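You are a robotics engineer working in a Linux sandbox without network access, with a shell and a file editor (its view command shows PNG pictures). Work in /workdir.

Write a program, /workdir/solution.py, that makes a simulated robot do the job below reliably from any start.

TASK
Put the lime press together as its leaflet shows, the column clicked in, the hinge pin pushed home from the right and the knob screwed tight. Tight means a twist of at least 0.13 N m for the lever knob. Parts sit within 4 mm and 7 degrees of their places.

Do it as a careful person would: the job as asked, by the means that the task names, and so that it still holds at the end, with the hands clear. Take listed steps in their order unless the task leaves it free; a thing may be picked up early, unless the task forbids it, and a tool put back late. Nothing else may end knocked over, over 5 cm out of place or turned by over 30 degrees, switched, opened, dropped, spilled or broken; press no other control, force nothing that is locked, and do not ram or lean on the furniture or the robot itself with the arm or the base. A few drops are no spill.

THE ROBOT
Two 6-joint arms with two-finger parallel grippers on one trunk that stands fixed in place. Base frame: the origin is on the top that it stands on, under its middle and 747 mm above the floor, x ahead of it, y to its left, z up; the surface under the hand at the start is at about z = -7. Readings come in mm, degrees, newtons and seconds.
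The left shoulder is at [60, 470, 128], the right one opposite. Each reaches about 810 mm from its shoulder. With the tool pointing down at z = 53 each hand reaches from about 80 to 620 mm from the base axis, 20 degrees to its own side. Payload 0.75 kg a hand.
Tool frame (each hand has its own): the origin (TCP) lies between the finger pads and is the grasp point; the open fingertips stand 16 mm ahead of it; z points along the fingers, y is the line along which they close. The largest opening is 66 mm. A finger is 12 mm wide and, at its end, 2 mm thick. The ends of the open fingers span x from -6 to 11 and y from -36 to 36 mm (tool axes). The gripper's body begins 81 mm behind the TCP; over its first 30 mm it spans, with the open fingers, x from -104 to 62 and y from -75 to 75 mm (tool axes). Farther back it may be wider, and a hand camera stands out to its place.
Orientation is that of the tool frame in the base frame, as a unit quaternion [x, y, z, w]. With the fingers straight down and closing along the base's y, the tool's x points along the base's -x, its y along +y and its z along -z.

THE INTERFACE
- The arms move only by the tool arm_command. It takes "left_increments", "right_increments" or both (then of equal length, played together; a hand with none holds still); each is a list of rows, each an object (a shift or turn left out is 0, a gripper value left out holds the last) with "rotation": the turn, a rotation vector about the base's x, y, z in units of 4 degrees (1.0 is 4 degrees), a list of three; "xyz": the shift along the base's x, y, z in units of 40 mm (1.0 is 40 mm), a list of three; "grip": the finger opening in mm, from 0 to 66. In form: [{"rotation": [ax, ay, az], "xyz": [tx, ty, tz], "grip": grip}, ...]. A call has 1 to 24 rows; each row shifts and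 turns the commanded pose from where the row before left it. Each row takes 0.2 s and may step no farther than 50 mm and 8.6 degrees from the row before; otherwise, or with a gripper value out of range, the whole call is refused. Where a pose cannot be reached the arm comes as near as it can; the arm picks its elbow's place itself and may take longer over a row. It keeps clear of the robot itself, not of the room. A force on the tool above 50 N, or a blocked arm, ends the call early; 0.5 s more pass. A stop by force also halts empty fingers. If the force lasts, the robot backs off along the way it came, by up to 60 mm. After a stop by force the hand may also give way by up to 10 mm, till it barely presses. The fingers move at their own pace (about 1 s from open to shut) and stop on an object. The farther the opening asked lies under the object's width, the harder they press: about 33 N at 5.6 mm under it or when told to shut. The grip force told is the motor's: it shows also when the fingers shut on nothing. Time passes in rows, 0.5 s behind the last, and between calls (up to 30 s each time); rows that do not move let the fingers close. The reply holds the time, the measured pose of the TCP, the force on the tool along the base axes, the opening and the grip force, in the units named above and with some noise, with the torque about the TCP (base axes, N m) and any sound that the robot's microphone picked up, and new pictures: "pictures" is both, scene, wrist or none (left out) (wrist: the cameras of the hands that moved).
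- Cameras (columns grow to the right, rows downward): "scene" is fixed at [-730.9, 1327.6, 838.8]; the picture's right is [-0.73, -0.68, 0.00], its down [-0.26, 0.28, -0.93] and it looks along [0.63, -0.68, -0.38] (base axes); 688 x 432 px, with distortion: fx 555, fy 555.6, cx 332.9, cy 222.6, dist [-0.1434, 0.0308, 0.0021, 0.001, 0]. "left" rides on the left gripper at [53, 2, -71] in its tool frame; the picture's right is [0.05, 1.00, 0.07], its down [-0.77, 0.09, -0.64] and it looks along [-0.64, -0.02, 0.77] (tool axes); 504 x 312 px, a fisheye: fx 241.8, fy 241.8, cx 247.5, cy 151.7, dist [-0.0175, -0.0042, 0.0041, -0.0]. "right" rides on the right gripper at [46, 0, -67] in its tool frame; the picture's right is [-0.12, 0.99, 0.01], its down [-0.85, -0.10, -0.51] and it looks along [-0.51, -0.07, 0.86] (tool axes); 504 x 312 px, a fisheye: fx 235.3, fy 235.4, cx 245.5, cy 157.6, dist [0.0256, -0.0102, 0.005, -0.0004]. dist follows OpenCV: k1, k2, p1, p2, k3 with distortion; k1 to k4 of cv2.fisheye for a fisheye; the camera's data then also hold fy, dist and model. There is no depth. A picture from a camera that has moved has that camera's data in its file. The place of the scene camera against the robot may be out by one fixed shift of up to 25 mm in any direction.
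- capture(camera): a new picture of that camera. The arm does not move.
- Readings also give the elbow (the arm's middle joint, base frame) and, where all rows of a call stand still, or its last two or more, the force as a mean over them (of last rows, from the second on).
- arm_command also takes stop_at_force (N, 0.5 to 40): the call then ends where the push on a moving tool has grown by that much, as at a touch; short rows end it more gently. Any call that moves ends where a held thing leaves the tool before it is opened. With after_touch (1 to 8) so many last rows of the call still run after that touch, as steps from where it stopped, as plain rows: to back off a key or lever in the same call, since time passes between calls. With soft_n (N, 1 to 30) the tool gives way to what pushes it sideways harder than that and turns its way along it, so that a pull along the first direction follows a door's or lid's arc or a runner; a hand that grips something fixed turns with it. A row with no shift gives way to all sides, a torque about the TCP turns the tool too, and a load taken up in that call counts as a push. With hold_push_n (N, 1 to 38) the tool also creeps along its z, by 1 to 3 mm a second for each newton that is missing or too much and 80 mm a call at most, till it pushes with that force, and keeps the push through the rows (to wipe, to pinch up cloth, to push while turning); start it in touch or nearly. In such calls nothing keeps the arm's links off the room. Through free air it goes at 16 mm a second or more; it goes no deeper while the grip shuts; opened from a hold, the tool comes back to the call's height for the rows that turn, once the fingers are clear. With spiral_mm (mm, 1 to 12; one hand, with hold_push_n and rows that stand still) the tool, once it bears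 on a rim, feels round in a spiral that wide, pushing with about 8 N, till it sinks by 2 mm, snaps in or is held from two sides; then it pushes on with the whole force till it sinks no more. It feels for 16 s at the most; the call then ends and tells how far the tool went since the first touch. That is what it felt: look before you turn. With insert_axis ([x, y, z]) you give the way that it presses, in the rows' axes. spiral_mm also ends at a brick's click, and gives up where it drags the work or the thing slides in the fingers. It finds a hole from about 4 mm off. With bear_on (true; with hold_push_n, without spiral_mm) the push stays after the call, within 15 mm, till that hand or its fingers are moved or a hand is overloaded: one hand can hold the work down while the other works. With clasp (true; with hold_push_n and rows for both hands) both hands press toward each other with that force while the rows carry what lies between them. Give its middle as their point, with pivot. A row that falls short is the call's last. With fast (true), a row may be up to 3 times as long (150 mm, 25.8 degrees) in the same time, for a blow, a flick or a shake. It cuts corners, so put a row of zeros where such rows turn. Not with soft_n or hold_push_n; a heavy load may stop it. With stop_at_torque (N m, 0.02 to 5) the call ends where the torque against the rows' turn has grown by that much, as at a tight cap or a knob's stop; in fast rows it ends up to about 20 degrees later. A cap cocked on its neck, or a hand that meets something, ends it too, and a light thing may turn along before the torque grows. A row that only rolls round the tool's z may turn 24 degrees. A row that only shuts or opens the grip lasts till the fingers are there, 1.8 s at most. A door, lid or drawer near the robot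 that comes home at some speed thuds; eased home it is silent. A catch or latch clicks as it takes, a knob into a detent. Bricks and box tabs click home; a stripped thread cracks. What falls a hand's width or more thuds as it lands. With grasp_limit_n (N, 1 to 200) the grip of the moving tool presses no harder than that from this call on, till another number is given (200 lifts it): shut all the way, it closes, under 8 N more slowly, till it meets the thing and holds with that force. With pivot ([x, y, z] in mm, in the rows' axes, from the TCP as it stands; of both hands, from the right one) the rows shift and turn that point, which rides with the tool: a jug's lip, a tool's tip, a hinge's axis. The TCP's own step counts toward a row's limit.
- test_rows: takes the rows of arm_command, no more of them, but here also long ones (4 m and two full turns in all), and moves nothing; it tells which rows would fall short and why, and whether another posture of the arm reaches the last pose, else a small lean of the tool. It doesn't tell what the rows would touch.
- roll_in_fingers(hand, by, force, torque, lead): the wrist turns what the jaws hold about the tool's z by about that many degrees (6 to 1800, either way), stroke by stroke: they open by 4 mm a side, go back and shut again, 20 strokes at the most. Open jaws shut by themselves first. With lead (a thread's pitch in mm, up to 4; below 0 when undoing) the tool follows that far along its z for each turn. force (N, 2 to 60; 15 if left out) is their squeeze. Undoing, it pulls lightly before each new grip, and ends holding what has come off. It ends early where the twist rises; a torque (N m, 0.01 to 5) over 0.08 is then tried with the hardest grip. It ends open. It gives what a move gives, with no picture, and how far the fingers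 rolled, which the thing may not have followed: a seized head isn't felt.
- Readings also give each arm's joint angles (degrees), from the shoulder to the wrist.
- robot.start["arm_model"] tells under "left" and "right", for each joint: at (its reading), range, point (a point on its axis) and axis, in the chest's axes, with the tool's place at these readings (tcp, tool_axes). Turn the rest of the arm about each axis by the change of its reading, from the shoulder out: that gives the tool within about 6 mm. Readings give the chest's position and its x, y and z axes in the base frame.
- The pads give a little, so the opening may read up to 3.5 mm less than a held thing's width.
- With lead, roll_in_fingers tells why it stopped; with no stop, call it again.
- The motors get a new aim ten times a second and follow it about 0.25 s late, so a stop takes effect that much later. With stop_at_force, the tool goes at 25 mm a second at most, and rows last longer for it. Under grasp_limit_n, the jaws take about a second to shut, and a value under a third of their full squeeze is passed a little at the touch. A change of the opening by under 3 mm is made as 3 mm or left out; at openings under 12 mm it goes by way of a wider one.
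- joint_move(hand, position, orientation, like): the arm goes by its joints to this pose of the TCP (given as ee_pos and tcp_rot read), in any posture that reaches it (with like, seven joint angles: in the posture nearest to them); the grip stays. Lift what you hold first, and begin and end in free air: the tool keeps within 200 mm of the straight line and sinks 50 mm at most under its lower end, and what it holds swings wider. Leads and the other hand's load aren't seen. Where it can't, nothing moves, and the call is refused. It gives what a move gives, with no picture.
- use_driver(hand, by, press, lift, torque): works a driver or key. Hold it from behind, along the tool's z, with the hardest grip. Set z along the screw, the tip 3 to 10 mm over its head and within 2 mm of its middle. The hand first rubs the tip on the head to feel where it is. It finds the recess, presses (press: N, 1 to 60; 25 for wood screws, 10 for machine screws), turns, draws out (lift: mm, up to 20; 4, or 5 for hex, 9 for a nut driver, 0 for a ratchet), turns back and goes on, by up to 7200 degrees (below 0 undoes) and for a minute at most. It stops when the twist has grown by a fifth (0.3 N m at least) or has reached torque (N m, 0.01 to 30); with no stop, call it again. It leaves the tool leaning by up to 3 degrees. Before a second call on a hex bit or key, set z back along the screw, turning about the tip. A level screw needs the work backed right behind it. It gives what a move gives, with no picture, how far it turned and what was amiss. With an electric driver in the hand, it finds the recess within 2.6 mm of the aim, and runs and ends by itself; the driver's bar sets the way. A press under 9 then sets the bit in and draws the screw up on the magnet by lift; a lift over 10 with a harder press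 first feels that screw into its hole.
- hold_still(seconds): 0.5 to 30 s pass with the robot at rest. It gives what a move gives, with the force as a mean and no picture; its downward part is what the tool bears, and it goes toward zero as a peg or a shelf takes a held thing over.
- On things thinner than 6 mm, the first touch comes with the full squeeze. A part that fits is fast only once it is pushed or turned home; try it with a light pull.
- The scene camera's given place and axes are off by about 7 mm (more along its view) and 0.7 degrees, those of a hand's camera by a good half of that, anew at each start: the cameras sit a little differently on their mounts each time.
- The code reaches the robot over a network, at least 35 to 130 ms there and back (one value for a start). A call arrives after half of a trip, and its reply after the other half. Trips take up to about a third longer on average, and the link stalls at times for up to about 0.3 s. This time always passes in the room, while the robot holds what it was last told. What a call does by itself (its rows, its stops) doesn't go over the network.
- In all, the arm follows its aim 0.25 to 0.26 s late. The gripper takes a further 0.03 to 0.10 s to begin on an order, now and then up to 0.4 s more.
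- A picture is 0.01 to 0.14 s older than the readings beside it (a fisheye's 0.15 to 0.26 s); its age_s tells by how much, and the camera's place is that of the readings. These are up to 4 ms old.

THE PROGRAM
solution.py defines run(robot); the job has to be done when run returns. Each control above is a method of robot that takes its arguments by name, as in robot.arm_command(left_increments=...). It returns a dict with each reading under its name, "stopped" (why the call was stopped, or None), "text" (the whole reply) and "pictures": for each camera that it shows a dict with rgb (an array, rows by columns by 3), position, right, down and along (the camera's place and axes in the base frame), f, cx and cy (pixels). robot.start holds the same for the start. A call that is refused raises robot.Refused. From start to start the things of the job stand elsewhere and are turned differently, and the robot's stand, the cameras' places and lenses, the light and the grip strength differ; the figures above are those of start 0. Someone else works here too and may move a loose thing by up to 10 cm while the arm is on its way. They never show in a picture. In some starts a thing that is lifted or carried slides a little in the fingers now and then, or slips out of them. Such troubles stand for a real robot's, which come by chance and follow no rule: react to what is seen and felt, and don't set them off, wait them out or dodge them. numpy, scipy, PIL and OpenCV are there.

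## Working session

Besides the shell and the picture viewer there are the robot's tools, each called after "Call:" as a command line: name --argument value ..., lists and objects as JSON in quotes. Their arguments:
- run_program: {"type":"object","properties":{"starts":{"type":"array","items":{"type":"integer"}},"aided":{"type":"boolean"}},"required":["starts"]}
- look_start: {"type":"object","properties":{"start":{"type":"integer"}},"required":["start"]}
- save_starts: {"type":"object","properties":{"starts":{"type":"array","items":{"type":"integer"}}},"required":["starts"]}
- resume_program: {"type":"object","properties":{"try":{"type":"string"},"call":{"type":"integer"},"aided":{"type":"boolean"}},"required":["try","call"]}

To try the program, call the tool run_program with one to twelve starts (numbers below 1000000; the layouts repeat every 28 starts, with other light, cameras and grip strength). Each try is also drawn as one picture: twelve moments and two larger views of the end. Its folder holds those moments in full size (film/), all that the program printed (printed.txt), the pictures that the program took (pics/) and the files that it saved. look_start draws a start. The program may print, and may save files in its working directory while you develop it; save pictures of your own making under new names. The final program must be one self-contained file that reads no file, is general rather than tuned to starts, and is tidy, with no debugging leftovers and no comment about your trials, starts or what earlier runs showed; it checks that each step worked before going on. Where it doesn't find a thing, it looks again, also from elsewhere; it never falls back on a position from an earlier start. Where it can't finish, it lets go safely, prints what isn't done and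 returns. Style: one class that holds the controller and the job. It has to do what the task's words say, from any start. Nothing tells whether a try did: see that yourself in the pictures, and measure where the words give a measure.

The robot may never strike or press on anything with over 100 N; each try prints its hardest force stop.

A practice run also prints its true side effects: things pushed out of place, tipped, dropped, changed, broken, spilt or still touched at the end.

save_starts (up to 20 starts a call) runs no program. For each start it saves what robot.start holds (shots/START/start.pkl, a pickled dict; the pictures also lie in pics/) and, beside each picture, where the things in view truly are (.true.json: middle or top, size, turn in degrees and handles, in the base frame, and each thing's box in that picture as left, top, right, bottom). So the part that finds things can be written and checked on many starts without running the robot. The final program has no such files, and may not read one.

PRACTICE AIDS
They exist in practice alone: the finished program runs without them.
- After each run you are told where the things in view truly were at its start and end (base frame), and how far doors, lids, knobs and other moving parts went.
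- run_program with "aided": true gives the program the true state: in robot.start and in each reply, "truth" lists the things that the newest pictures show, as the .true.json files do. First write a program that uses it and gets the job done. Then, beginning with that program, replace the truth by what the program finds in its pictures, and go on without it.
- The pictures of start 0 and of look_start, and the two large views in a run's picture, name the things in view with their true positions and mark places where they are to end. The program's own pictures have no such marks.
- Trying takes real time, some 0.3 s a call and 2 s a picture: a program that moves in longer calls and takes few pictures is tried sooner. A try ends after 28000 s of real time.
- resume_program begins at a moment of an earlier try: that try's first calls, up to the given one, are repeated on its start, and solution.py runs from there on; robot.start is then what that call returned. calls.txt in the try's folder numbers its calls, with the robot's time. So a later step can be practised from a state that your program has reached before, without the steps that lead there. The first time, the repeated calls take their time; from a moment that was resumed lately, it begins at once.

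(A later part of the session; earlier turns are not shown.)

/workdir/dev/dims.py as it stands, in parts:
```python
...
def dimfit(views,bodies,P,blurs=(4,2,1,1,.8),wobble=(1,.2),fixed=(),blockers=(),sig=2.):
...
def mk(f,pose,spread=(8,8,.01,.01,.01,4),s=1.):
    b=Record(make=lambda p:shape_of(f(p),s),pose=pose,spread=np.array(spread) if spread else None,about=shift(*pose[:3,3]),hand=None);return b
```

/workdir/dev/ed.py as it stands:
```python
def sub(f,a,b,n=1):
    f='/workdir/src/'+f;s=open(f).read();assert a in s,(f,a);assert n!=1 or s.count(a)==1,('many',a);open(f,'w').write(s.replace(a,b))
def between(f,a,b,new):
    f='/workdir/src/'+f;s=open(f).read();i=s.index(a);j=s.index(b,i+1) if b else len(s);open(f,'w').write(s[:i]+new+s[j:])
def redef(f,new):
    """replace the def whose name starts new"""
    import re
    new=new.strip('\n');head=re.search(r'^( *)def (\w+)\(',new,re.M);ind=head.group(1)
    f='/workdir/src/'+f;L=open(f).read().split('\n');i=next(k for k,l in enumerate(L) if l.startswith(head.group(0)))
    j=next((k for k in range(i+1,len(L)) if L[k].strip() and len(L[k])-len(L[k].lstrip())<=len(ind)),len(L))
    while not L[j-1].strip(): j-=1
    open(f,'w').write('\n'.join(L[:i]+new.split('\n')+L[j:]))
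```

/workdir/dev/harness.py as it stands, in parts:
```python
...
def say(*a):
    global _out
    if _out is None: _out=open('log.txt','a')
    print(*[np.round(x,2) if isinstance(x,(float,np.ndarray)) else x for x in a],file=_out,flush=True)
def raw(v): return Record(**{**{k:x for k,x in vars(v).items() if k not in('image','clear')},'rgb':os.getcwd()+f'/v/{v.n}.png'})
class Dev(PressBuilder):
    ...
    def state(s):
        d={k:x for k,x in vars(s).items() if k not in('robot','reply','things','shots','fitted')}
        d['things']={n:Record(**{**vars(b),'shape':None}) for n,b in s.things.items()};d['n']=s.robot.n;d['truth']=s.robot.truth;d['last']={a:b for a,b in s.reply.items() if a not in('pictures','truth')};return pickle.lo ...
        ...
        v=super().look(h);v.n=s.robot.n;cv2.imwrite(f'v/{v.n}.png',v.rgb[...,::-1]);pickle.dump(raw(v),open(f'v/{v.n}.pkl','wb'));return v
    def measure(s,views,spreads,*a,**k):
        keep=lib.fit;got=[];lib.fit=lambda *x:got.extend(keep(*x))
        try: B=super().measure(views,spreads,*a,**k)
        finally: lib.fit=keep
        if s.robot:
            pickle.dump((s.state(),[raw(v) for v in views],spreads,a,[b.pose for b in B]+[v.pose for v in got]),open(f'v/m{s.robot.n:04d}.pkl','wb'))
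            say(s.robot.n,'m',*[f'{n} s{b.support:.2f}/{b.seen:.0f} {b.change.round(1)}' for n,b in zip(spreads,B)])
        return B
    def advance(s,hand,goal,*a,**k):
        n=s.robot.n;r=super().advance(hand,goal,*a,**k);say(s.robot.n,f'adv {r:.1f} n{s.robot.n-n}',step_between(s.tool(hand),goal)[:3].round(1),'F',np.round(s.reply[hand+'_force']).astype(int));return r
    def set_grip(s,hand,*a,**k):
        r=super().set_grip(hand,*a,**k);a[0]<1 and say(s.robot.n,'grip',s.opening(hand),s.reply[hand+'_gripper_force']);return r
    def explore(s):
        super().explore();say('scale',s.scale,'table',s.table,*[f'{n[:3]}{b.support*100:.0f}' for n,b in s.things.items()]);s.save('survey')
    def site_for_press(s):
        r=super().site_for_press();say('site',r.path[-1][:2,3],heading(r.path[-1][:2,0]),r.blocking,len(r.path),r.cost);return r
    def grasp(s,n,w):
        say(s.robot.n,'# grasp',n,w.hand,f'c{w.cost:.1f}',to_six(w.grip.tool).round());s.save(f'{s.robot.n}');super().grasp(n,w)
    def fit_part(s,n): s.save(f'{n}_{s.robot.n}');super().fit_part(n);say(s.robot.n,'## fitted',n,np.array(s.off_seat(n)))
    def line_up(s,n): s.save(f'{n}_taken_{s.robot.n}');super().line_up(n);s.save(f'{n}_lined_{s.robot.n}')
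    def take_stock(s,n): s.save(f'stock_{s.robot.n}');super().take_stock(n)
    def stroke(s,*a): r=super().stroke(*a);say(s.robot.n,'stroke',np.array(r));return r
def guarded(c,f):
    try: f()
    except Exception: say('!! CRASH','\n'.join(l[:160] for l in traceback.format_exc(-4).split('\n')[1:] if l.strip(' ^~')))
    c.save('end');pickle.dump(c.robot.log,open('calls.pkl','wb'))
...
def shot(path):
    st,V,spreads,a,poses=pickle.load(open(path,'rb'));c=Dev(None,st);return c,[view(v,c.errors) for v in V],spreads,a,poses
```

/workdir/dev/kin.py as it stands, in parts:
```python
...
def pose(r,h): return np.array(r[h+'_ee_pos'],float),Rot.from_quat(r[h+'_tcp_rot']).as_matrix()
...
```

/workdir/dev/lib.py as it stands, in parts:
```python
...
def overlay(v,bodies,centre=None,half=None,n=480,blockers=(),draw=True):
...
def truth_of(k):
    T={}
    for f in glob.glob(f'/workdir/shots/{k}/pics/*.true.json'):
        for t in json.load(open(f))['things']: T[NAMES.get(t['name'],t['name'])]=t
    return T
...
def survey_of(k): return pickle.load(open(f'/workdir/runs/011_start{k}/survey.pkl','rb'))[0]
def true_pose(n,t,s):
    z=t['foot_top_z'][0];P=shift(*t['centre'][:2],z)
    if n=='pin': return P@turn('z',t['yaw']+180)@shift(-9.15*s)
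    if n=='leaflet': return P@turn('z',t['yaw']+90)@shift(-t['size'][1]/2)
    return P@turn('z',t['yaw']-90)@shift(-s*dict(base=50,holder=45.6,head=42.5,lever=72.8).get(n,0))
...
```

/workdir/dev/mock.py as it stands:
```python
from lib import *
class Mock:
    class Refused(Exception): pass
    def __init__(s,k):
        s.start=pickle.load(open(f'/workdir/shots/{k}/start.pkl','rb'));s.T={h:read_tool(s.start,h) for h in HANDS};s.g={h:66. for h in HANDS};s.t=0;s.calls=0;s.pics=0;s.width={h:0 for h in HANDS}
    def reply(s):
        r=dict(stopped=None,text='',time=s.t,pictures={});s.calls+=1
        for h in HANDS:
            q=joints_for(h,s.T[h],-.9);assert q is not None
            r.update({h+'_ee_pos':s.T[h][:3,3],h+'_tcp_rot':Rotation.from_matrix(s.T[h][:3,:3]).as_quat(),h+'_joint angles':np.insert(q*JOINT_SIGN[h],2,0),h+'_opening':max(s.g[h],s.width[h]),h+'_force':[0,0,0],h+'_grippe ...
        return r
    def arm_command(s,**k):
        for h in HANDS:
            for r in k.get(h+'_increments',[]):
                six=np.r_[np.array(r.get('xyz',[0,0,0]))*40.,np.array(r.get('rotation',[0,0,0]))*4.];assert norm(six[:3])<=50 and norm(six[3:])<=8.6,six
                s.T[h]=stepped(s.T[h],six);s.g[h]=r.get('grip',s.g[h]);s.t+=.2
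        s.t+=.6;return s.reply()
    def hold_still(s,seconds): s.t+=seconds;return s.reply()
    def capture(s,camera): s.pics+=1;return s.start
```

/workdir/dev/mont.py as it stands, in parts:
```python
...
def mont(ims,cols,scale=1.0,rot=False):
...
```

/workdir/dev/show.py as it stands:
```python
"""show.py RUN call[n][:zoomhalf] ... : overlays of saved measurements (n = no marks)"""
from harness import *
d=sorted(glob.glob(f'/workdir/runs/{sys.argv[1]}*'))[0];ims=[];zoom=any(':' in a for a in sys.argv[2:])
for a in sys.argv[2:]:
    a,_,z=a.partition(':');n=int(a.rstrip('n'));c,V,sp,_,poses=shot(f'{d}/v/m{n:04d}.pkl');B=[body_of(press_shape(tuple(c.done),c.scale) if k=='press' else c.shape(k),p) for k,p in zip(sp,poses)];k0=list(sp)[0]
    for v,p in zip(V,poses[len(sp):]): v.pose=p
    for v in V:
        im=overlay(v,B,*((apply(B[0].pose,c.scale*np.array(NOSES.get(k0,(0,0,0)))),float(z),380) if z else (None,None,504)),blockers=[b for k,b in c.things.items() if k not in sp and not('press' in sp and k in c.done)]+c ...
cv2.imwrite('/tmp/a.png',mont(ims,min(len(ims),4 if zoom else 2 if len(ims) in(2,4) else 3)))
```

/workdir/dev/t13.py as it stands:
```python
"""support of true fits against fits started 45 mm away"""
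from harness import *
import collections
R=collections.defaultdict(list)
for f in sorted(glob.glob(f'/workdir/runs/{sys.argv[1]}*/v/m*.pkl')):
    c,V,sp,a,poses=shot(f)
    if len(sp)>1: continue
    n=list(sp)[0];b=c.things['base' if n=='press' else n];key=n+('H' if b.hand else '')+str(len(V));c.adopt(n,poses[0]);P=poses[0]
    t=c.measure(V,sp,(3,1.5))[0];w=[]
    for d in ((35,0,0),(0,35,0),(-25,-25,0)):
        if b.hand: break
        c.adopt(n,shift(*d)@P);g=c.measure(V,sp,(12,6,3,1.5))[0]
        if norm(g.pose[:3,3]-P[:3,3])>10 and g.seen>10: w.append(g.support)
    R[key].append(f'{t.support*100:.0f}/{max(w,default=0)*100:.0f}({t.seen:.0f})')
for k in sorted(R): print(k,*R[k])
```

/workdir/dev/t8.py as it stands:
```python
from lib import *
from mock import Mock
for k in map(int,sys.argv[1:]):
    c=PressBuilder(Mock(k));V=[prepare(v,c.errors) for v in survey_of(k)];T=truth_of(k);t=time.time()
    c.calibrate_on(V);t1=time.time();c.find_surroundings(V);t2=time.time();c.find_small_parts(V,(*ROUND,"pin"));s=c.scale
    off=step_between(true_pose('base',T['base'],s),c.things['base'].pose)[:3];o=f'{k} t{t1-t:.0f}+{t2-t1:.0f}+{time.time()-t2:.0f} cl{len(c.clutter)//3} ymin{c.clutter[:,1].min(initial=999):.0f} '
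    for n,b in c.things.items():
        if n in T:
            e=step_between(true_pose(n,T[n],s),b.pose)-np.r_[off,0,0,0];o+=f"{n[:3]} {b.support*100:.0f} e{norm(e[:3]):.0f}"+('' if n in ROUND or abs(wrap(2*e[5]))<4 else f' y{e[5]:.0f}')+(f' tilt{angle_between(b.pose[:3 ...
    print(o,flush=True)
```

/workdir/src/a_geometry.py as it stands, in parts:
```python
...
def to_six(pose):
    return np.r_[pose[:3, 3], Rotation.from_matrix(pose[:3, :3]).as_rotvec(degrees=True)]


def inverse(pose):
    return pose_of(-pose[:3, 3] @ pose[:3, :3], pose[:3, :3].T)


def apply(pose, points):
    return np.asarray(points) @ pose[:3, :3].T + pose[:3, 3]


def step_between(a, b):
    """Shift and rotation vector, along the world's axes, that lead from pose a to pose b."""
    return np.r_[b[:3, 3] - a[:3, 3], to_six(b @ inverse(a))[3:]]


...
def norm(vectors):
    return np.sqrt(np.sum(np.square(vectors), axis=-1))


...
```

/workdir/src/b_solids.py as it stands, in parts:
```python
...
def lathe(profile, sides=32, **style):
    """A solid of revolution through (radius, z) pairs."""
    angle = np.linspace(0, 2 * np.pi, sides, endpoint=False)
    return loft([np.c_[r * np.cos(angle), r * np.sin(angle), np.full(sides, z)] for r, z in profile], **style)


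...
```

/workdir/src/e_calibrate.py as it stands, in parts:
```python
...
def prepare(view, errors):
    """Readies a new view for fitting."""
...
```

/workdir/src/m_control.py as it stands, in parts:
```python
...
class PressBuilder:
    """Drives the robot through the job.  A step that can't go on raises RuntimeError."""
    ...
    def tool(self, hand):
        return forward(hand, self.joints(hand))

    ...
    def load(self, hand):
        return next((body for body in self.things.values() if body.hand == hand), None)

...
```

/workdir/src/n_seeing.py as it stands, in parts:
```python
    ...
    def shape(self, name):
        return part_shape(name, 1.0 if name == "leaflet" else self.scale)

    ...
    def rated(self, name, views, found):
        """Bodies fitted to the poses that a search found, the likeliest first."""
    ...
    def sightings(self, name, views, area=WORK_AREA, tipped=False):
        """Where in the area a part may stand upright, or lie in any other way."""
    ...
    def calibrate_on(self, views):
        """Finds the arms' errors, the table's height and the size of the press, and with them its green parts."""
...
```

```bash
cd /workdir/dev && ./lg 037_start6 240 720 | grep -E ' m |# gr|grip|!!' | awk '{k=$1; if (k!=p && last) print last; p=k; last=$0} END{print last}' | cut -c1-130
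```

```text
247 m cup s0.62/162 [-.1 .3 -.1 -.3 .4 .1] base s0.67/144 [0 0 0 0 -.1 -.2]
265 # grasp holder right c1.8 [2 0 28 -176 0 39]
268 m holder s0.67/201 [.3 .2 1 .1 0 -.3]
275 grip 29.2 33.2
278 m holder s0.63/256 [-.1 .1 .1 0 .2 -.4]
281 m holder s0.61/255 [0 .1 -.1 0 0 -.3]
295 # grasp holder right c1.0 [5 0 27 -166 0 69]
298 m holder s0.65/220 [-.3 .1 .4 -.5 .3 -.2]
304 grip 29.2 32.9
307 m holder s0.21/228 [-.1 0 .3 0 -.4 0]
311 m holder s0.18/227 [.3 -.1 4.1 .1 -4.5 -.3]
316 m press s0.62/105 [-1.4 -1.7 0 0 0 -2]
325 m holder s0.50/491 [0 .2 0 0 .1 -.3] column s0.64/70 [-.1 .1 .3 .1 .1 .2]
428 !! Trying again, as the holder catches on the column.
438 m holder s0.19/228 [.9 0 2.4 0 -3.9 .1]
452 m holder s0.64/232 [-.1 -.5 .8 -.6 -.6 .3]
462 m holder s0.66/82 [.7 1.2 -.6 -.3 .8 -.1]
481 # grasp holder right c0.8 [5 0 27 -166 0 69]
485 m holder s0.64/232 [-.7 -.6 .5 .2 -.3 -.1]
491 grip 29.2 32.8
494 m holder s0.18/248 [.1 -.1 -.3 .1 1 -.2]
497 m holder s0.19/244 [-.2 0 1 0 -1.9 -.3]
502 m press s0.66/110 [-3.5 -3.5 -.1 0 0 -.7]
510 m holder s0.47/496 [0 0 -.2 0 .2 -.4] column s0.68/75 [.3 -.1 -.2 .2 -.2 .4]
563 # grasp funnel left c1.9 [2 28 47 0 175 0]
567 m funnel s0.71/209 [2.6 -.6 -1.2 -.3 0 -1]
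573 grip 1.7 32.8
576 m funnel s0.56/199 [-1.6 .5 .9 -.4 .3 0]
579 m funnel s0.42/203 [1.5 .4 -1.2 -.1 6.3 .1]
583 m press s0.51/152 [-.1 0 .1 0 -.1 .1]
589 m funnel s0.43/205 [.1 .3 .2 -.1 .3 0] holder s0.39/101 [0 -.1 -.4 .1 .1 -.2]
612 !! Trying again, as the funnel is 7 mm and 7 degrees off its seat.
622 # grasp funnel right c2.0 [2 28 47 0 175 0]
626 m funnel s0.55/221 [0 0 0 -.3 .2 1]
632 grip 1.7 32.6
635 m funnel s0.38/209 [0 .4 .3 .1 .9 0]
638 m funnel s0.48/205 [-.4 .8 -.6 -.3 8.5 0]
642 m press s0.56/201 [-2.5 -2.6 -2.5 0 -.2 1]
651 m funnel s0.45/207 [.1 .7 .5 -.1 -1.2 0] holder s0.52/111 [-.3 -.5 .5 .1 .2 -.3]
676 # grasp cone right c4.4 [-2 0 20 0 155 0]
680 m cone s0.52/90 [.2 .1 -.3 .2 -.2 -.6]
687 grip 35.4 33.0
690 m cone s0.30/91 [-1.8 -.8 4 0 9.7 0]
695 m cone s0.32/98 [1 .2 6.1 0 13 0]
699 !! Trying again, as the press isn't where it was.
703 m cone s0.30/99 [-.4 -.7 3.5 0 5.8 0]
717 m cone s0.55/94 [.7 1.2 -1.5 0 0 -.5]
```

```bash
cd /workdir/dev && python3 show.py 037_start6 298 307 579 638 680 690
```

```text
(no output)
```

View /tmp/a.png

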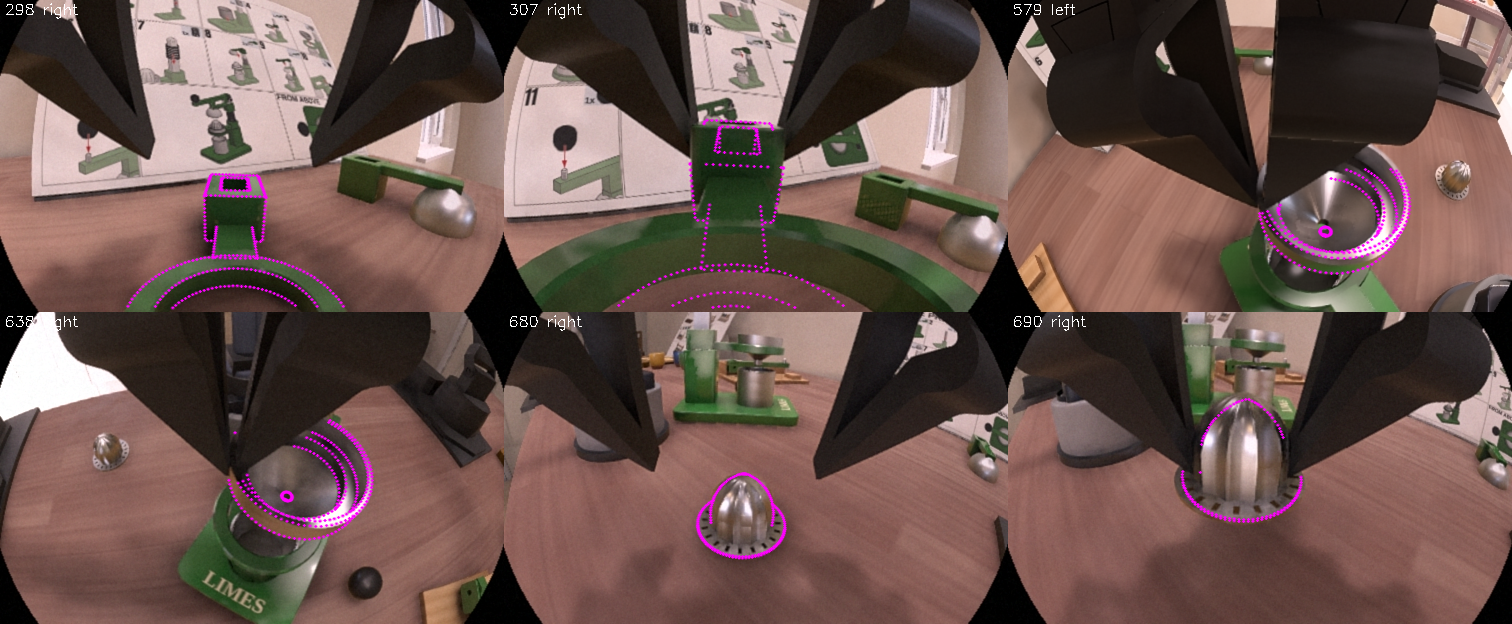

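```bash
cd /workdir/dev && cat dims.py; ./lg 037_start6 295 326; python3 show.py 037_start6 325 510
```

```text
from lib import *
def dimfit(views,bodies,P,blurs=(4,2,1,1,.8),wobble=(1,.2),fixed=(),blockers=(),sig=2.):
    keys=[k for k in P if k not in fixed];P0=np.array([P[k] for k in keys])+1.3e-3
    views=[Record(**{**vars(v),'about':v.pose,'spread':np.repeat(wobble,3)}) for v in views]
    free=[b for b in bodies if b.spread is not None]+views;starts=[i.pose for i in free];slot={id(i):slice(6*k,6*k+6) for k,i in enumerate(free)};n=6*len(free)
    prior=np.r_[np.concatenate([i.spread for i in free]),[sig]*len(keys)]**-2.;state=np.zeros(len(prior))
    for blur in blurs:
      for rep in range(3):
        P.update(zip(keys,P0+state[n:]))
        for b in bodies:
            b.shape=b.make(Record(**P))
            if rep==0 or len(b.dp[0])!=len(b.shape.marks["point"]):
                b.dp=[]
                for k in keys:
                    q=b.make(Record(**{**P,k:P[k]+1e-5})).marks["point"]
                    b.dp.append((q-b.shape.marks["point"])*1e5 if q.shape==b.shape.marks["point"].shape else 0*b.shape.marks["point"])
                b.dp=np.array(b.dp)
        found=[]
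        for v in views:
            found+=gather_edges([v],[b for b in bodies if getattr(b,'only',None) in(None,getattr(v,'group',None))],blockers,2+2.5*blur)
        H=np.diag(prior);g=-prior*state
        for e in found:
            w,sl,miss,sure=pull_of(e,blur*.8);idx=np.r_[slot[id(e.view)],n:len(state)];rows=np.c_[-twist_rows(w,sl,e.view.about),dot(e.body.dp[:,e.keep]@e.body.pose[:3,:3].T,sl).T]
            if e.body.spread is not None: idx=np.r_[idx,slot[id(e.body)]];rows=np.c_[rows,twist_rows(w,sl,e.body.about)]
            W=rows.T*e.weight*sure;H[np.ix_(idx,idx)]+=W@rows;g[idx]+=W@miss
        state+=np.linalg.solve(H,g)
        for i,s in zip(free,starts): i.pose=i.about@from_six(state[slot[id(i)]])@inverse(i.about)@s
    sd=np.sqrt(np.diag(np.linalg.inv(H)))[n:];print(' '.join(f'{k}={P[k]:.2f}'+('?' if s>.4 else '') for k,s in zip(keys,sd)),'support',round(sum(e.weight@pull_of(e,.6)[3] for e in found)/sum(e.weight.sum() for e in found),2))
    return views
def mk(f,pose,spread=(8,8,.01,.01,.01,4),s=1.):
    b=Record(make=lambda p:shape_of(f(p),s),pose=pose,spread=np.array(spread) if spread else None,about=shift(*pose[:3,3]),hand=None);return b
295 m holder s0.65/193 [-.1 -.1 -.2 .5 -.3 .2]
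295 # grasp holder right c1.0 [5 0 27 -166 0 69]
298 m holder s0.65/220 [-.3 .1 .4 -.5 .3 -.2]
303 adv .3 n4 [-.7 -1.1 -.5] F [0 0 2]
304 grip 29.2 32.9
307 m holder s0.42/286 [.2 .1 -.4 -.1 .2 -.5]
307 m holder s0.42/286 [0 .1 0 -.1 0 -.5]
307 m holder s0.24/296 [-1.4 -.9 -.2 0 -1.8 -.3]
307 m holder s0.43/286 [1.6 .1 -7.2 0 2 -.5]
307 m holder s0.21/242 [1.3 0 2 -.1 2.1 .2]
307 m holder s0.22/240 [-.6 .1 .4 .1 -.8 0]
307 m holder s0.19/255 [3.3 -.1 -1.1 -.1 5.1 -.3]
307 m holder s0.33/274 [-2.5 -.1 -1.8 .1 1.5 -.6]
307 m holder s0.17/217 [-1.5 -.2 -3.9 -.2 -3 .1]
307 m holder s0.18/233 [1.1 -.2 -4.7 -.2 -3.3 0]
307 m holder s0.22/228 [3.4 0 3.7 0 6.6 0]
307 m holder s0.21/228 [-.1 0 .3 0 -.4 0]
311 m holder s0.39/286 [.1 .1 0 0 0 -.4]
311 m holder s0.39/286 [0 .1 0 0 0 -.4]
311 m holder s0.23/294 [-1.5 -.9 -.3 -.1 -2.1 -.5]
311 m holder s0.39/286 [1.6 .1 -6.7 0 2.1 -.4]
311 m holder s0.21/239 [2.4 .2 4.6 -.2 4.1 .3]
311 m holder s0.20/238 [-.2 .1 .2 -.2 -.1 .3]
311 m holder s0.17/259 [.1 -.4 -3.5 -.1 -2 -.3]
311 m holder s0.23/291 [-2.1 -.6 8 0 9.5 -.1]
311 m holder s0.18/249 [-4.2 -.2 5.5 -.3 -.8 .1]
311 m holder s0.16/270 [-6.1 .2 10.5 .2 -1.6 0]
311 m holder s0.16/232 [2.1 -.1 2.6 -.1 .9 -.2]
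311 m holder s0.18/227 [.3 -.1 4.1 .1 -4.5 -.3]
316 m press s0.62/105 [-1.4 -1.7 0 0 0 -2]
318 adv .5 n2 [-.3 .5 -.5] F [4 8 1]
325 m holder s0.49/492 [0 .1 0 0 -.2 -.4] press s0.68/161 [.2 -.4 .4 0 0 .1]
325 m holder s0.50/491 [0 .2 0 0 .1 -.3] column s0.64/70 [-.1 .1 .3 .1 .1 .2]
```

View /tmp/a.png

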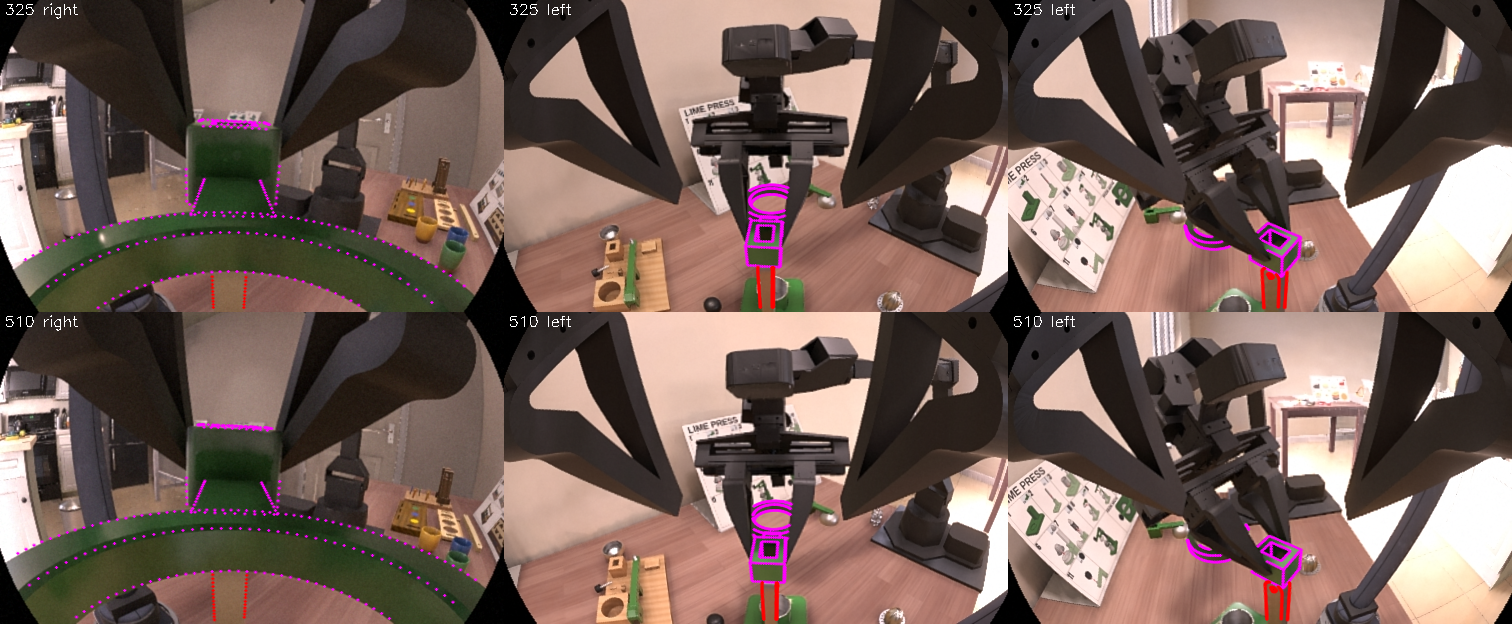

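```bash
cd /workdir/dev && python3 - <<'E'
s=open('harness.py').read()
a=s.index("    def measure(s,views");b=s.index("    def set_grip(s,hand")
s=s[:a]+'''    def measure(s,views,spreads,*a,**k):
        keep=lib.fit;got=[];lib.fit=lambda *x:got.extend(keep(*x))
        try: B=super().measure(views,spreads,*a,**k)
        finally: lib.fit=keep
        if s.robot:
            s.shots.append((views,spreads,a,B,got))
            if not s.quiet: s.note(s.state(),*s.shots.pop())
        return B
    shots=[];quiet=False
    def note(s,st,views,spreads,a,B,got,tag=''):
        f=f'v/m{s.robot.n:04d}'
        while os.path.exists(f+'.pkl'): f+='b'
        pickle.dump((st,[raw(v) for v in views],spreads,a,[b.pose for b in B]+[v.pose for v in got]),open(f+'.pkl','wb'))
        ch=lambda n,b:to_six(inverse(b.about)@b.pose@inverse(st['things']['base' if n=='press' else n].pose)@b.about).round(1)
        say(s.robot.n,'m'+tag,*[f'{n} s{b.support:.2f}/{b.seen:.0f} {ch(n,b)}' for n,b in zip(spreads,B)])
    def confirm(s,views,name,*a,**k):
        if not s.robot: return super().confirm(views,name,*a,**k)
        st=s.state();s.quiet=True;s.shots=[]
        try: r=super().confirm(views,name,*a,**k)
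        finally: s.quiet=False
        P=s.things['base' if name=='press' else name].pose
        s.note(st,*max(s.shots,key=lambda x:x[3][0].support+np.allclose(x[3][0].pose,P)),str(len(s.shots))+('' if r else 'NO'));s.shots=[];return r
    def advance(s,hand,goal,*a,**k):
        n=s.robot.n;r=super().advance(hand,goal,*a,**k);e=step_between(s.tool(hand),goal);say(s.robot.n,f'adv {r:.1f} n{s.robot.n-n}',e[:3].round(1),f'r{norm(e[3:]):.1f} F',np.round(s.reply[hand+'_force']).astype(int));return r
'''+s[b:]
s=s.replace("'shots','fitted')","'shots','fitted','quiet')")
open('harness.py','w').write(s)
s=open('show.py').read()
s=s.replace("n=int(a.rstrip('n'));c,V,sp,_,poses=shot(f'{d}/v/m{n:04d}.pkl')","n=int(a.rstrip('nb'));c,V,sp,_,poses=shot(f'{d}/v/m{n:04d}'+'b'*a.count('b')+'.pkl')")
open('show.py','w').write(s)
E
cat > /tmp/p.py <<'E'
import sys; sys.path.insert(0,'/workdir/dev')
from harness import *
ims=[]
for n,name in ((690,'cone'),(680,'cone'),(576,'funnel'),(567,'funnel')):
    c,V,sp,a,poses=shot(f'/workdir/runs/037_start6/v/m{n:04d}.pkl');b=c.things[name]
    if b.hand: b.pose=c.tool(b.hand)@inverse(b.pinch.tool)
    else: b.pose=poses[0]
    B=c.measure(V,sp,(6,3,1.5))[0];print(B.support,B.change)
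    ims+=[overlay(V[0],[B],apply(B.pose,B.shape.middle),36,380,draw=d) for d in (0,1)]
cv2.imwrite('/tmp/a.png',mont(ims,4))
E
python3 /tmp/p.py
```

```text
0.44436995210393543 [-1.34  0.23  1.85 -0.06  1.98  0.02]
0.5500930588565326 [ 0.12  0.06 -0.22  0.14 -0.03 -0.56]
0.6412574898333647 [ 0.09  0.47 -0.37 -0.29  0.52  0.04]
0.7346620207034457 [ 0.06 -0.01 -0.14 -0.03 -0.08 -0.81]
```

View /tmp/a.png

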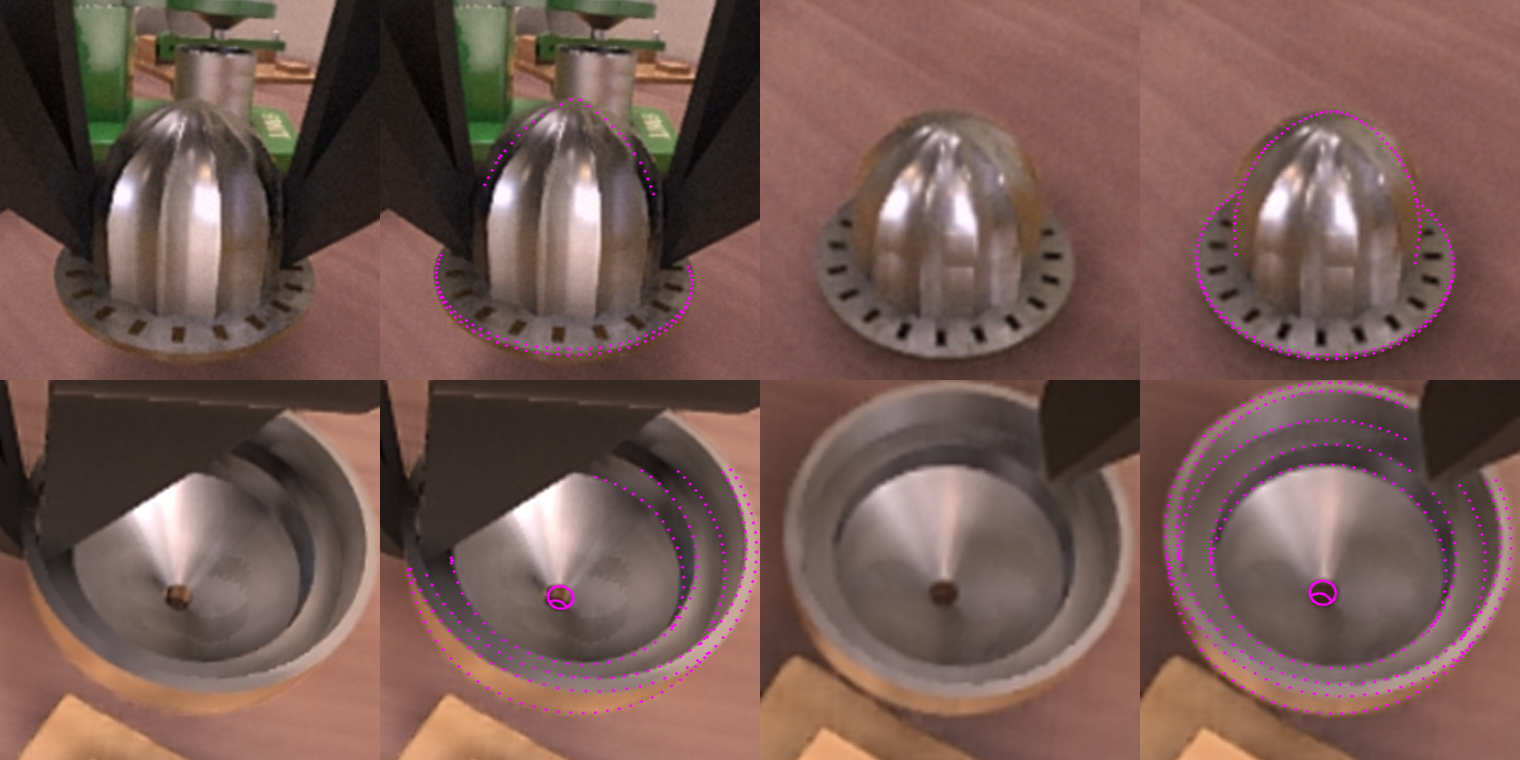

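```bash
cd /workdir/dev && cat > /tmp/p.py <<'E'
import sys; sys.path.insert(0,'/workdir/dev')
from harness import *
from dims import *
def cone(p): return [lathe([(0,0),(p.R,0),(p.R,p.t),(p.r0,p.t),(p.r1,10),(p.r2,17),(p.r3,23),(p.r4,28),(p.r5,32),(p.r6,p.h-1),(0,p.h)],tone=BRIGHT,trust=(1,1,1,0,1,1,1,1,1,1,1))]
P=dict(R=26.2,t=1.3,r0=18.4,r1=18.4,r2=17.6,r3=15.5,r4=12.4,r5=8.3,r6=4,h=35.3)
VV=[];BB=[]
for f in sorted(glob.glob('/workdir/runs/0[23]*/v/m*.pkl')):
    try: st,V,sp,a,poses=pickle.load(open(f,'rb'))
    except Exception: continue
    if list(sp)!=['cone'] or len(V)>1: continue
    c,V,sp,a,poses=shot(f);b=c.things['cone'];v=V[0];v.group=f
    pose=c.tool(b.hand)@inverse(getattr(b.pinch,'tool',b.pinch)) if b.hand and hasattr(b,'pinch') and hasattr(b.pinch,'tool') else poses[0]
    B=mk(cone,pose,(1.5,1.5,1.5,1,1,1),c.scale);B.only=f;VV.append(v);BB.append(B);print(f[14:],b.hand,end='; ')
V=dimfit(VV,BB,P,wobble=(.01,.01),blurs=(3,2,1,1))
cv2.imwrite('/tmp/a.png',mont([overlay(v,[b],apply(b.pose,b.shape.middle),32,380) for v,b in zip(V,BB)][:8],4))
E
python3 /tmp/p.py; ./lg 037_start6 583 612 | awk '{k=$1$2; if (k!=p) print; p=k}'
```

```text
037_start6/v/m0680.pkl None; 037_start6/v/m0690.pkl right; 037_start6/v/m0695.pkl right; 037_start6/v/m0703.pkl right; 037_start6/v/m0717.pkl None; 037_start6/v/m0747.pkl None; 037_start6/v/m0756.pkl right; 037_start6/v/m0759.pkl right; R=26.69 t=0.06 r0=18.09 r1=18.84 r2=16.95 r3=13.51 r4=9.25 r5=4.37 r6=4.30 h=32.96 support 0.54
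583 m press s0.50/152 [1.5 1.7 .8 0 -.1 .8]
583 adv .5 n0 [1.3 8.2 .6] F [3 -9 0]
589 m funnel s0.42/203 [-.1 .4 -.2 -.3 -.5 .1] press s0.51/153 [0 0 -.2 0 -.1 0]
593 adv .8 n4 [.1 .4 -.8] F [3 -9 -1]
604 adv 6.0 n11 [-.8 .9 -6] F [3 -9 7]
612 m press s0.58/180 [.7 .3 0 0 .1 -.2]
612 !! Trying again, as the funnel is 7 mm and 7 degrees off its seat.
```

View /tmp/a.png

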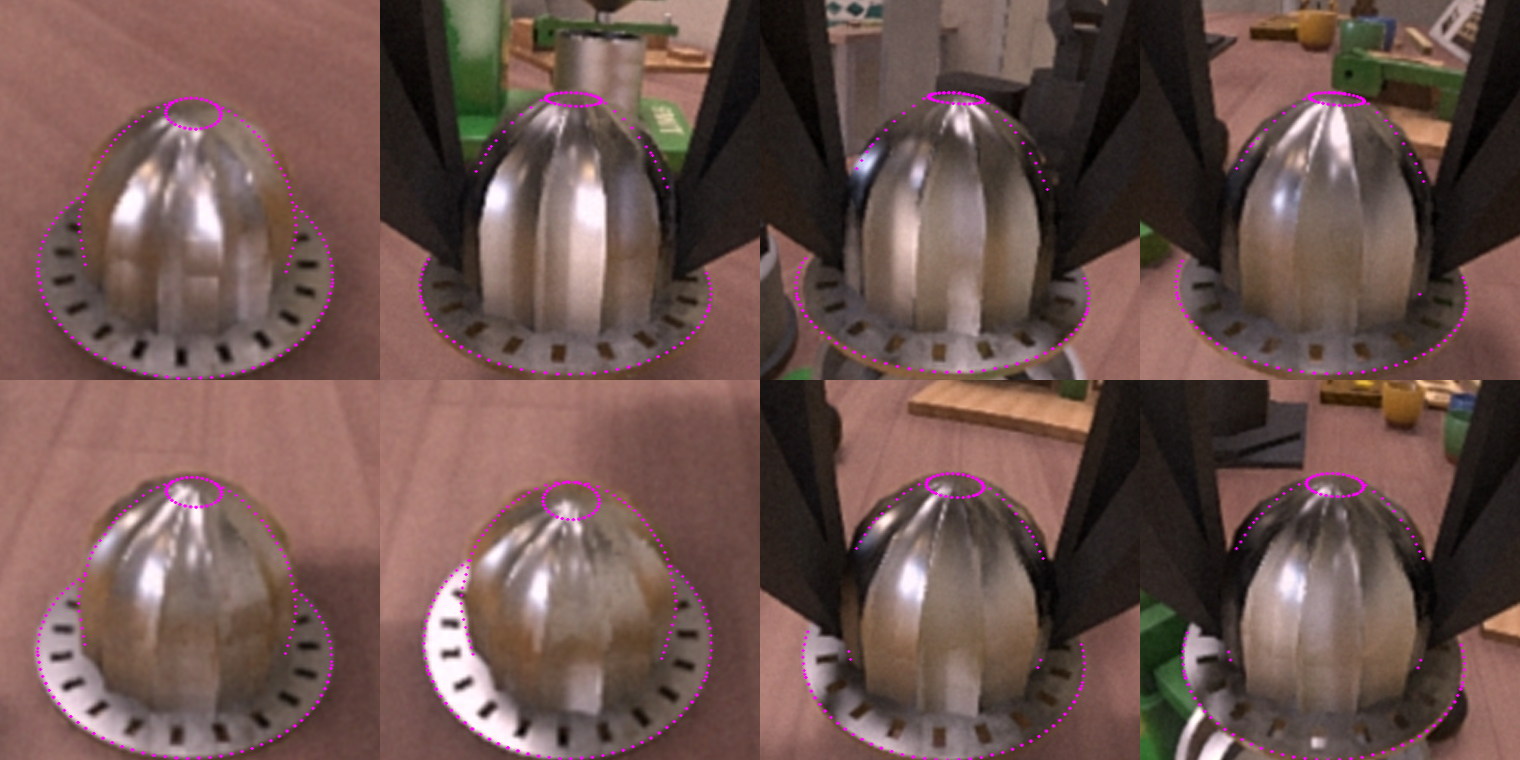

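```bash
cd /workdir/dev && sed -i 's/tone=BRIGHT/tone=PLAIN/; s/blurs=(3,2,1,1))/blurs=(2,1,1),fixed=("h",))/; s/print(f\[14:\],b.hand,end=.; .)/pass/; s/32,380) for v,b in zip(V,BB)\]\[:8\]/32,380) for v,b in zip(V,BB)][2:7:1][::1][:2]+[overlay(v,[b],apply(b.pose,b.shape.middle),32,380) for v,b in zip(V,BB)][5:7]/' /tmp/p.py && python3 /tmp/p.py
```

```text
R=26.65 t=0.41 r0=18.22 r1=19.02 r2=17.31 r3=15.77 r4=11.79 r5=6.01 r6=0.23 support 0.76
```

View /tmp/a.png

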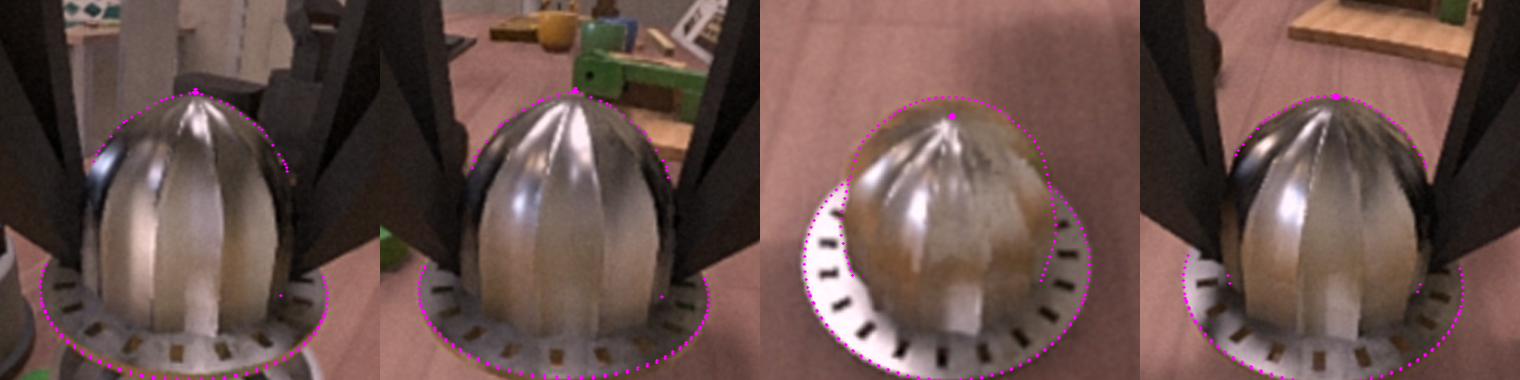

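```bash
cd /workdir/dev && python3 - <<'E'
from ed import *
between('c_parts.py','''        "cone": [lathe(''','''        "spring": [lathe(''','''        "cone": [lathe([(0, 0), (26.5, 0), (26.5, 1.2), (18.6, 1.2), (18.6, 10), (17.5, 17), (15.5, 23), (11.8, 28),
                        (6, 32), (0, 34.6)], tone=[BRIGHT, PLAIN, BRIGHT] + [PLAIN] * 6,
                       trust=(1, 1, 1, 0, *[0.7] * 6))],
''')
E
(python3 t8.py 0 1 3 6 9 10 > /tmp/o1.txt &  python3 t8.py 13 15 18 19 22 26 > /tmp/o2.txt; wait); cat /tmp/o1.txt /tmp/o2.txt; python3 t13.py 037_start6 | grep cone
```

```text
0 t13+8+6 cl658 ymin396 bas 53 e0|hol 67 e2|hea 61 e2|col 65 e2|lev 63 e1|cup 63 e1|fun 48 e1|con 63 e2|spr 55 e2|kno 83 e3|pin 63 e3 y2|
1 t11+8+5 cl874 ymin354 bas 60 e0|hol 71 e1|hea 65 e2|rac 67 e2|col 67 e2|lev 61 e2|cup 63 e1|fun 55 e1|con 70 e2|spr 59 e2|kno 83 e2|pin 68 e1 tilt4/0|
3 t12+9+12 cl736 ymin330 bas 71 e0|hol 68 e1|hea 64 e3|col 65 e3|lev 63 e3|cup 53 e3|con 72 e3|spr 49 e2|kno 84 e1|pin 69 e4 tilt7/0|fun 47 e29 tilt48/48|
6 t11+9+6 cl1283 ymin132 bas 73 e0|hol 70 e2|hea 66 e3|rac 33 e380 y105|col 26 e284 y19|lev 42 e35|cup 62 e2|fun 46 e3|con 66 e4|spr 50 e4|kno 84 e1|pin 60 e4 tilt9/15|
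9 t13+10+6 cl880 ymin-252 bas 58 e0|hol 70 e2|hea 64 e2|col 69 e2|lev 56 e1|cup 58 e2|fun 51 e2|con 73 e2|spr 43 e2|kno 82 e1|pin 49 e273 y22|
10 t13+9+5 cl740 ymin264 bas 41 e0|hol 69 e2|hea 61 e2|rac 67 e3|col 64 e3|lev 56 e3|cup 64 e5|fun 57 e5 tilt3/0|con 53 e2|spr 60 e5|kno 82 e2|pin 66 e3 tilt9/0|
13 t13+9+5 cl603 ymin-246 bas 59 e0|hol 67 e1|hea 63 e0|col 63 e1|lev 59 e2|cup 53 e5|fun 47 e1|con 75 e5|spr 50 e3|kno 83 e2|pin 68 e4 tilt9/11|
15 t11+8+5 cl379 ymin390 bas 43 e0|hol 70 e1|hea 67 e1|rac 66 e1|col 69 e1|lev 62 e1|cup 62 e3|fun 56 e3|con 66 e2|spr 63 e3|kno 84 e2|pin 72 e3 tilt4/0|
18 t15+11+7 cl836 ymin318 bas 55 e0|hol 70 e1|hea 64 e2|rac 68 e3|col 68 e3|lev 61 e5|cup 64 e3|fun 58 e2|con 76 e3|spr 53 e3|kno 84 e3|pin 67 e2 y2|
19 t16+11+7 cl655 ymin-588 bas 42 e0|hol 70 e3|hea 62 e4|col 68 e4|lev 57 e5|cup 62 e5|fun 53 e5|con 66 e6|spr 54 e4|kno 84 e4|pin 65 e4 tilt5/0|
22 t13+9+5 cl851 ymin408 bas 71 e0|hol 71 e2|hea 65 e4|rac 67 e4|col 69 e4|lev 60 e2 tilt8/8|cup 61 e2|fun 51 e4|con 77 e5|spr 55 e4|kno 84 e2|pin 63 e5|
26 t13+8+5 cl366 ymin282 bas 65 e0|hol 68 e2|hea 64 e1|col 71 e2|lev 62 e1|cup 66 e2|fun 51 e1|con 74 e2|spr 53 e3|kno 84 e1|pin 68 e1 tilt7/0|
cone1 71/24(81) 76/26(84) 74/33(87)
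cone2 45/37(39) 51/27(85) 56/42(31) 57/41(42) 52/35(42) 55/33(31)
coneH1 59/0(86) 49/0(87) 62/0(87) 68/0(90) 66/0(90)
```

```bash
cd /workdir/dev && cat > /tmp/p.py <<'E'
import sys; sys.path.insert(0,'/workdir/dev')
from harness import *
from mock import Mock
k=6
c=PressBuilder(Mock(k));V=[prepare(v,c.errors) for v in survey_of(k)];T=truth_of(k)
c.calibrate_on(V);print(c.scale,T['base']['size'][1]/160,c.table,c.errors)
print(pickle.load(open('cal12.pkl','rb'))[k][0])
for b in c.sightings('column',V): print(to_six(b.pose),b.support,b.merit,b.seen)
P=true_pose('column',T['column'],c.scale);print(to_six(P))
b=c.rated('column',V,[(0,P)])[0];print(to_six(b.pose),b.support,b.seen)
cv2.imwrite('/tmp/a.png',mont([overlay(v,[b],None,None,380) for v in V[:8]],4))
c=Dev(None,'/workdir/runs/037_start9/state_survey.pkl');print(to_six(c.things['pin'].pose),c.truth['pin'],to_six(c.things['rack'].pose))
E
python3 /tmp/p.py
```

```text
0.9976476719806636 1.0 -3.58260349099419 [-0.76 -0.09 -0.21  2.88  1.35  2.23 -6.78  0.4  -2.5  -0.4  -0.   -0.    1.06 -0.28 -0.41 -1.58  0.19 -4.31  4.49  1.6   5.86  0.11 -0.01 -0.38]
[-0.7  -0.21 -0.07  2.88  1.26  2.31 -6.79  0.32 -2.48 -0.44 -0.01 -0.03  1.09 -0.29 -0.43 -1.59  0.2  -4.24  4.45  1.51  5.91  0.1   0.02 -0.43]
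[ 477.04 -512.3     5.35    2.75    1.24   84.63] 0.3334575828185144 0.5401279316777194 269.27070864707764
[ 512.28 -114.55    4.14   -1.57    1.72   -3.29] 0.28047684476019585 0.5104376857889473 513.272547464028
[ 486.78 -114.74    3.74   -0.29    1.51   -2.57] 0.2630330441519871 0.47176820698159827 554.0183610740432
[ 507.18 -118.45    5.61    0.97   -0.44  131.92] 0.2589789155499041 0.46638813564231235 516.3206650087039
[489. 165.   2.   0.   0. -20.]
[484.77 167.99   3.76  -0.51  -0.18 -21.9 ] 0.5413954928607835 526.4085044337639
[125.28  68.42  -1.63  -0.04   0.2   85.38] {'name': 'hinge pin', 'centre': [374.0, 181.0, 20.0], 'size': [48.0, 19.0, 19.0], 'yaw': -117.0, 'tilt': 0, 'foot_top_z': [10.0, 29.0]} [ 424.22  110.7    -1.48    0.06    0.68 -146.47]
```

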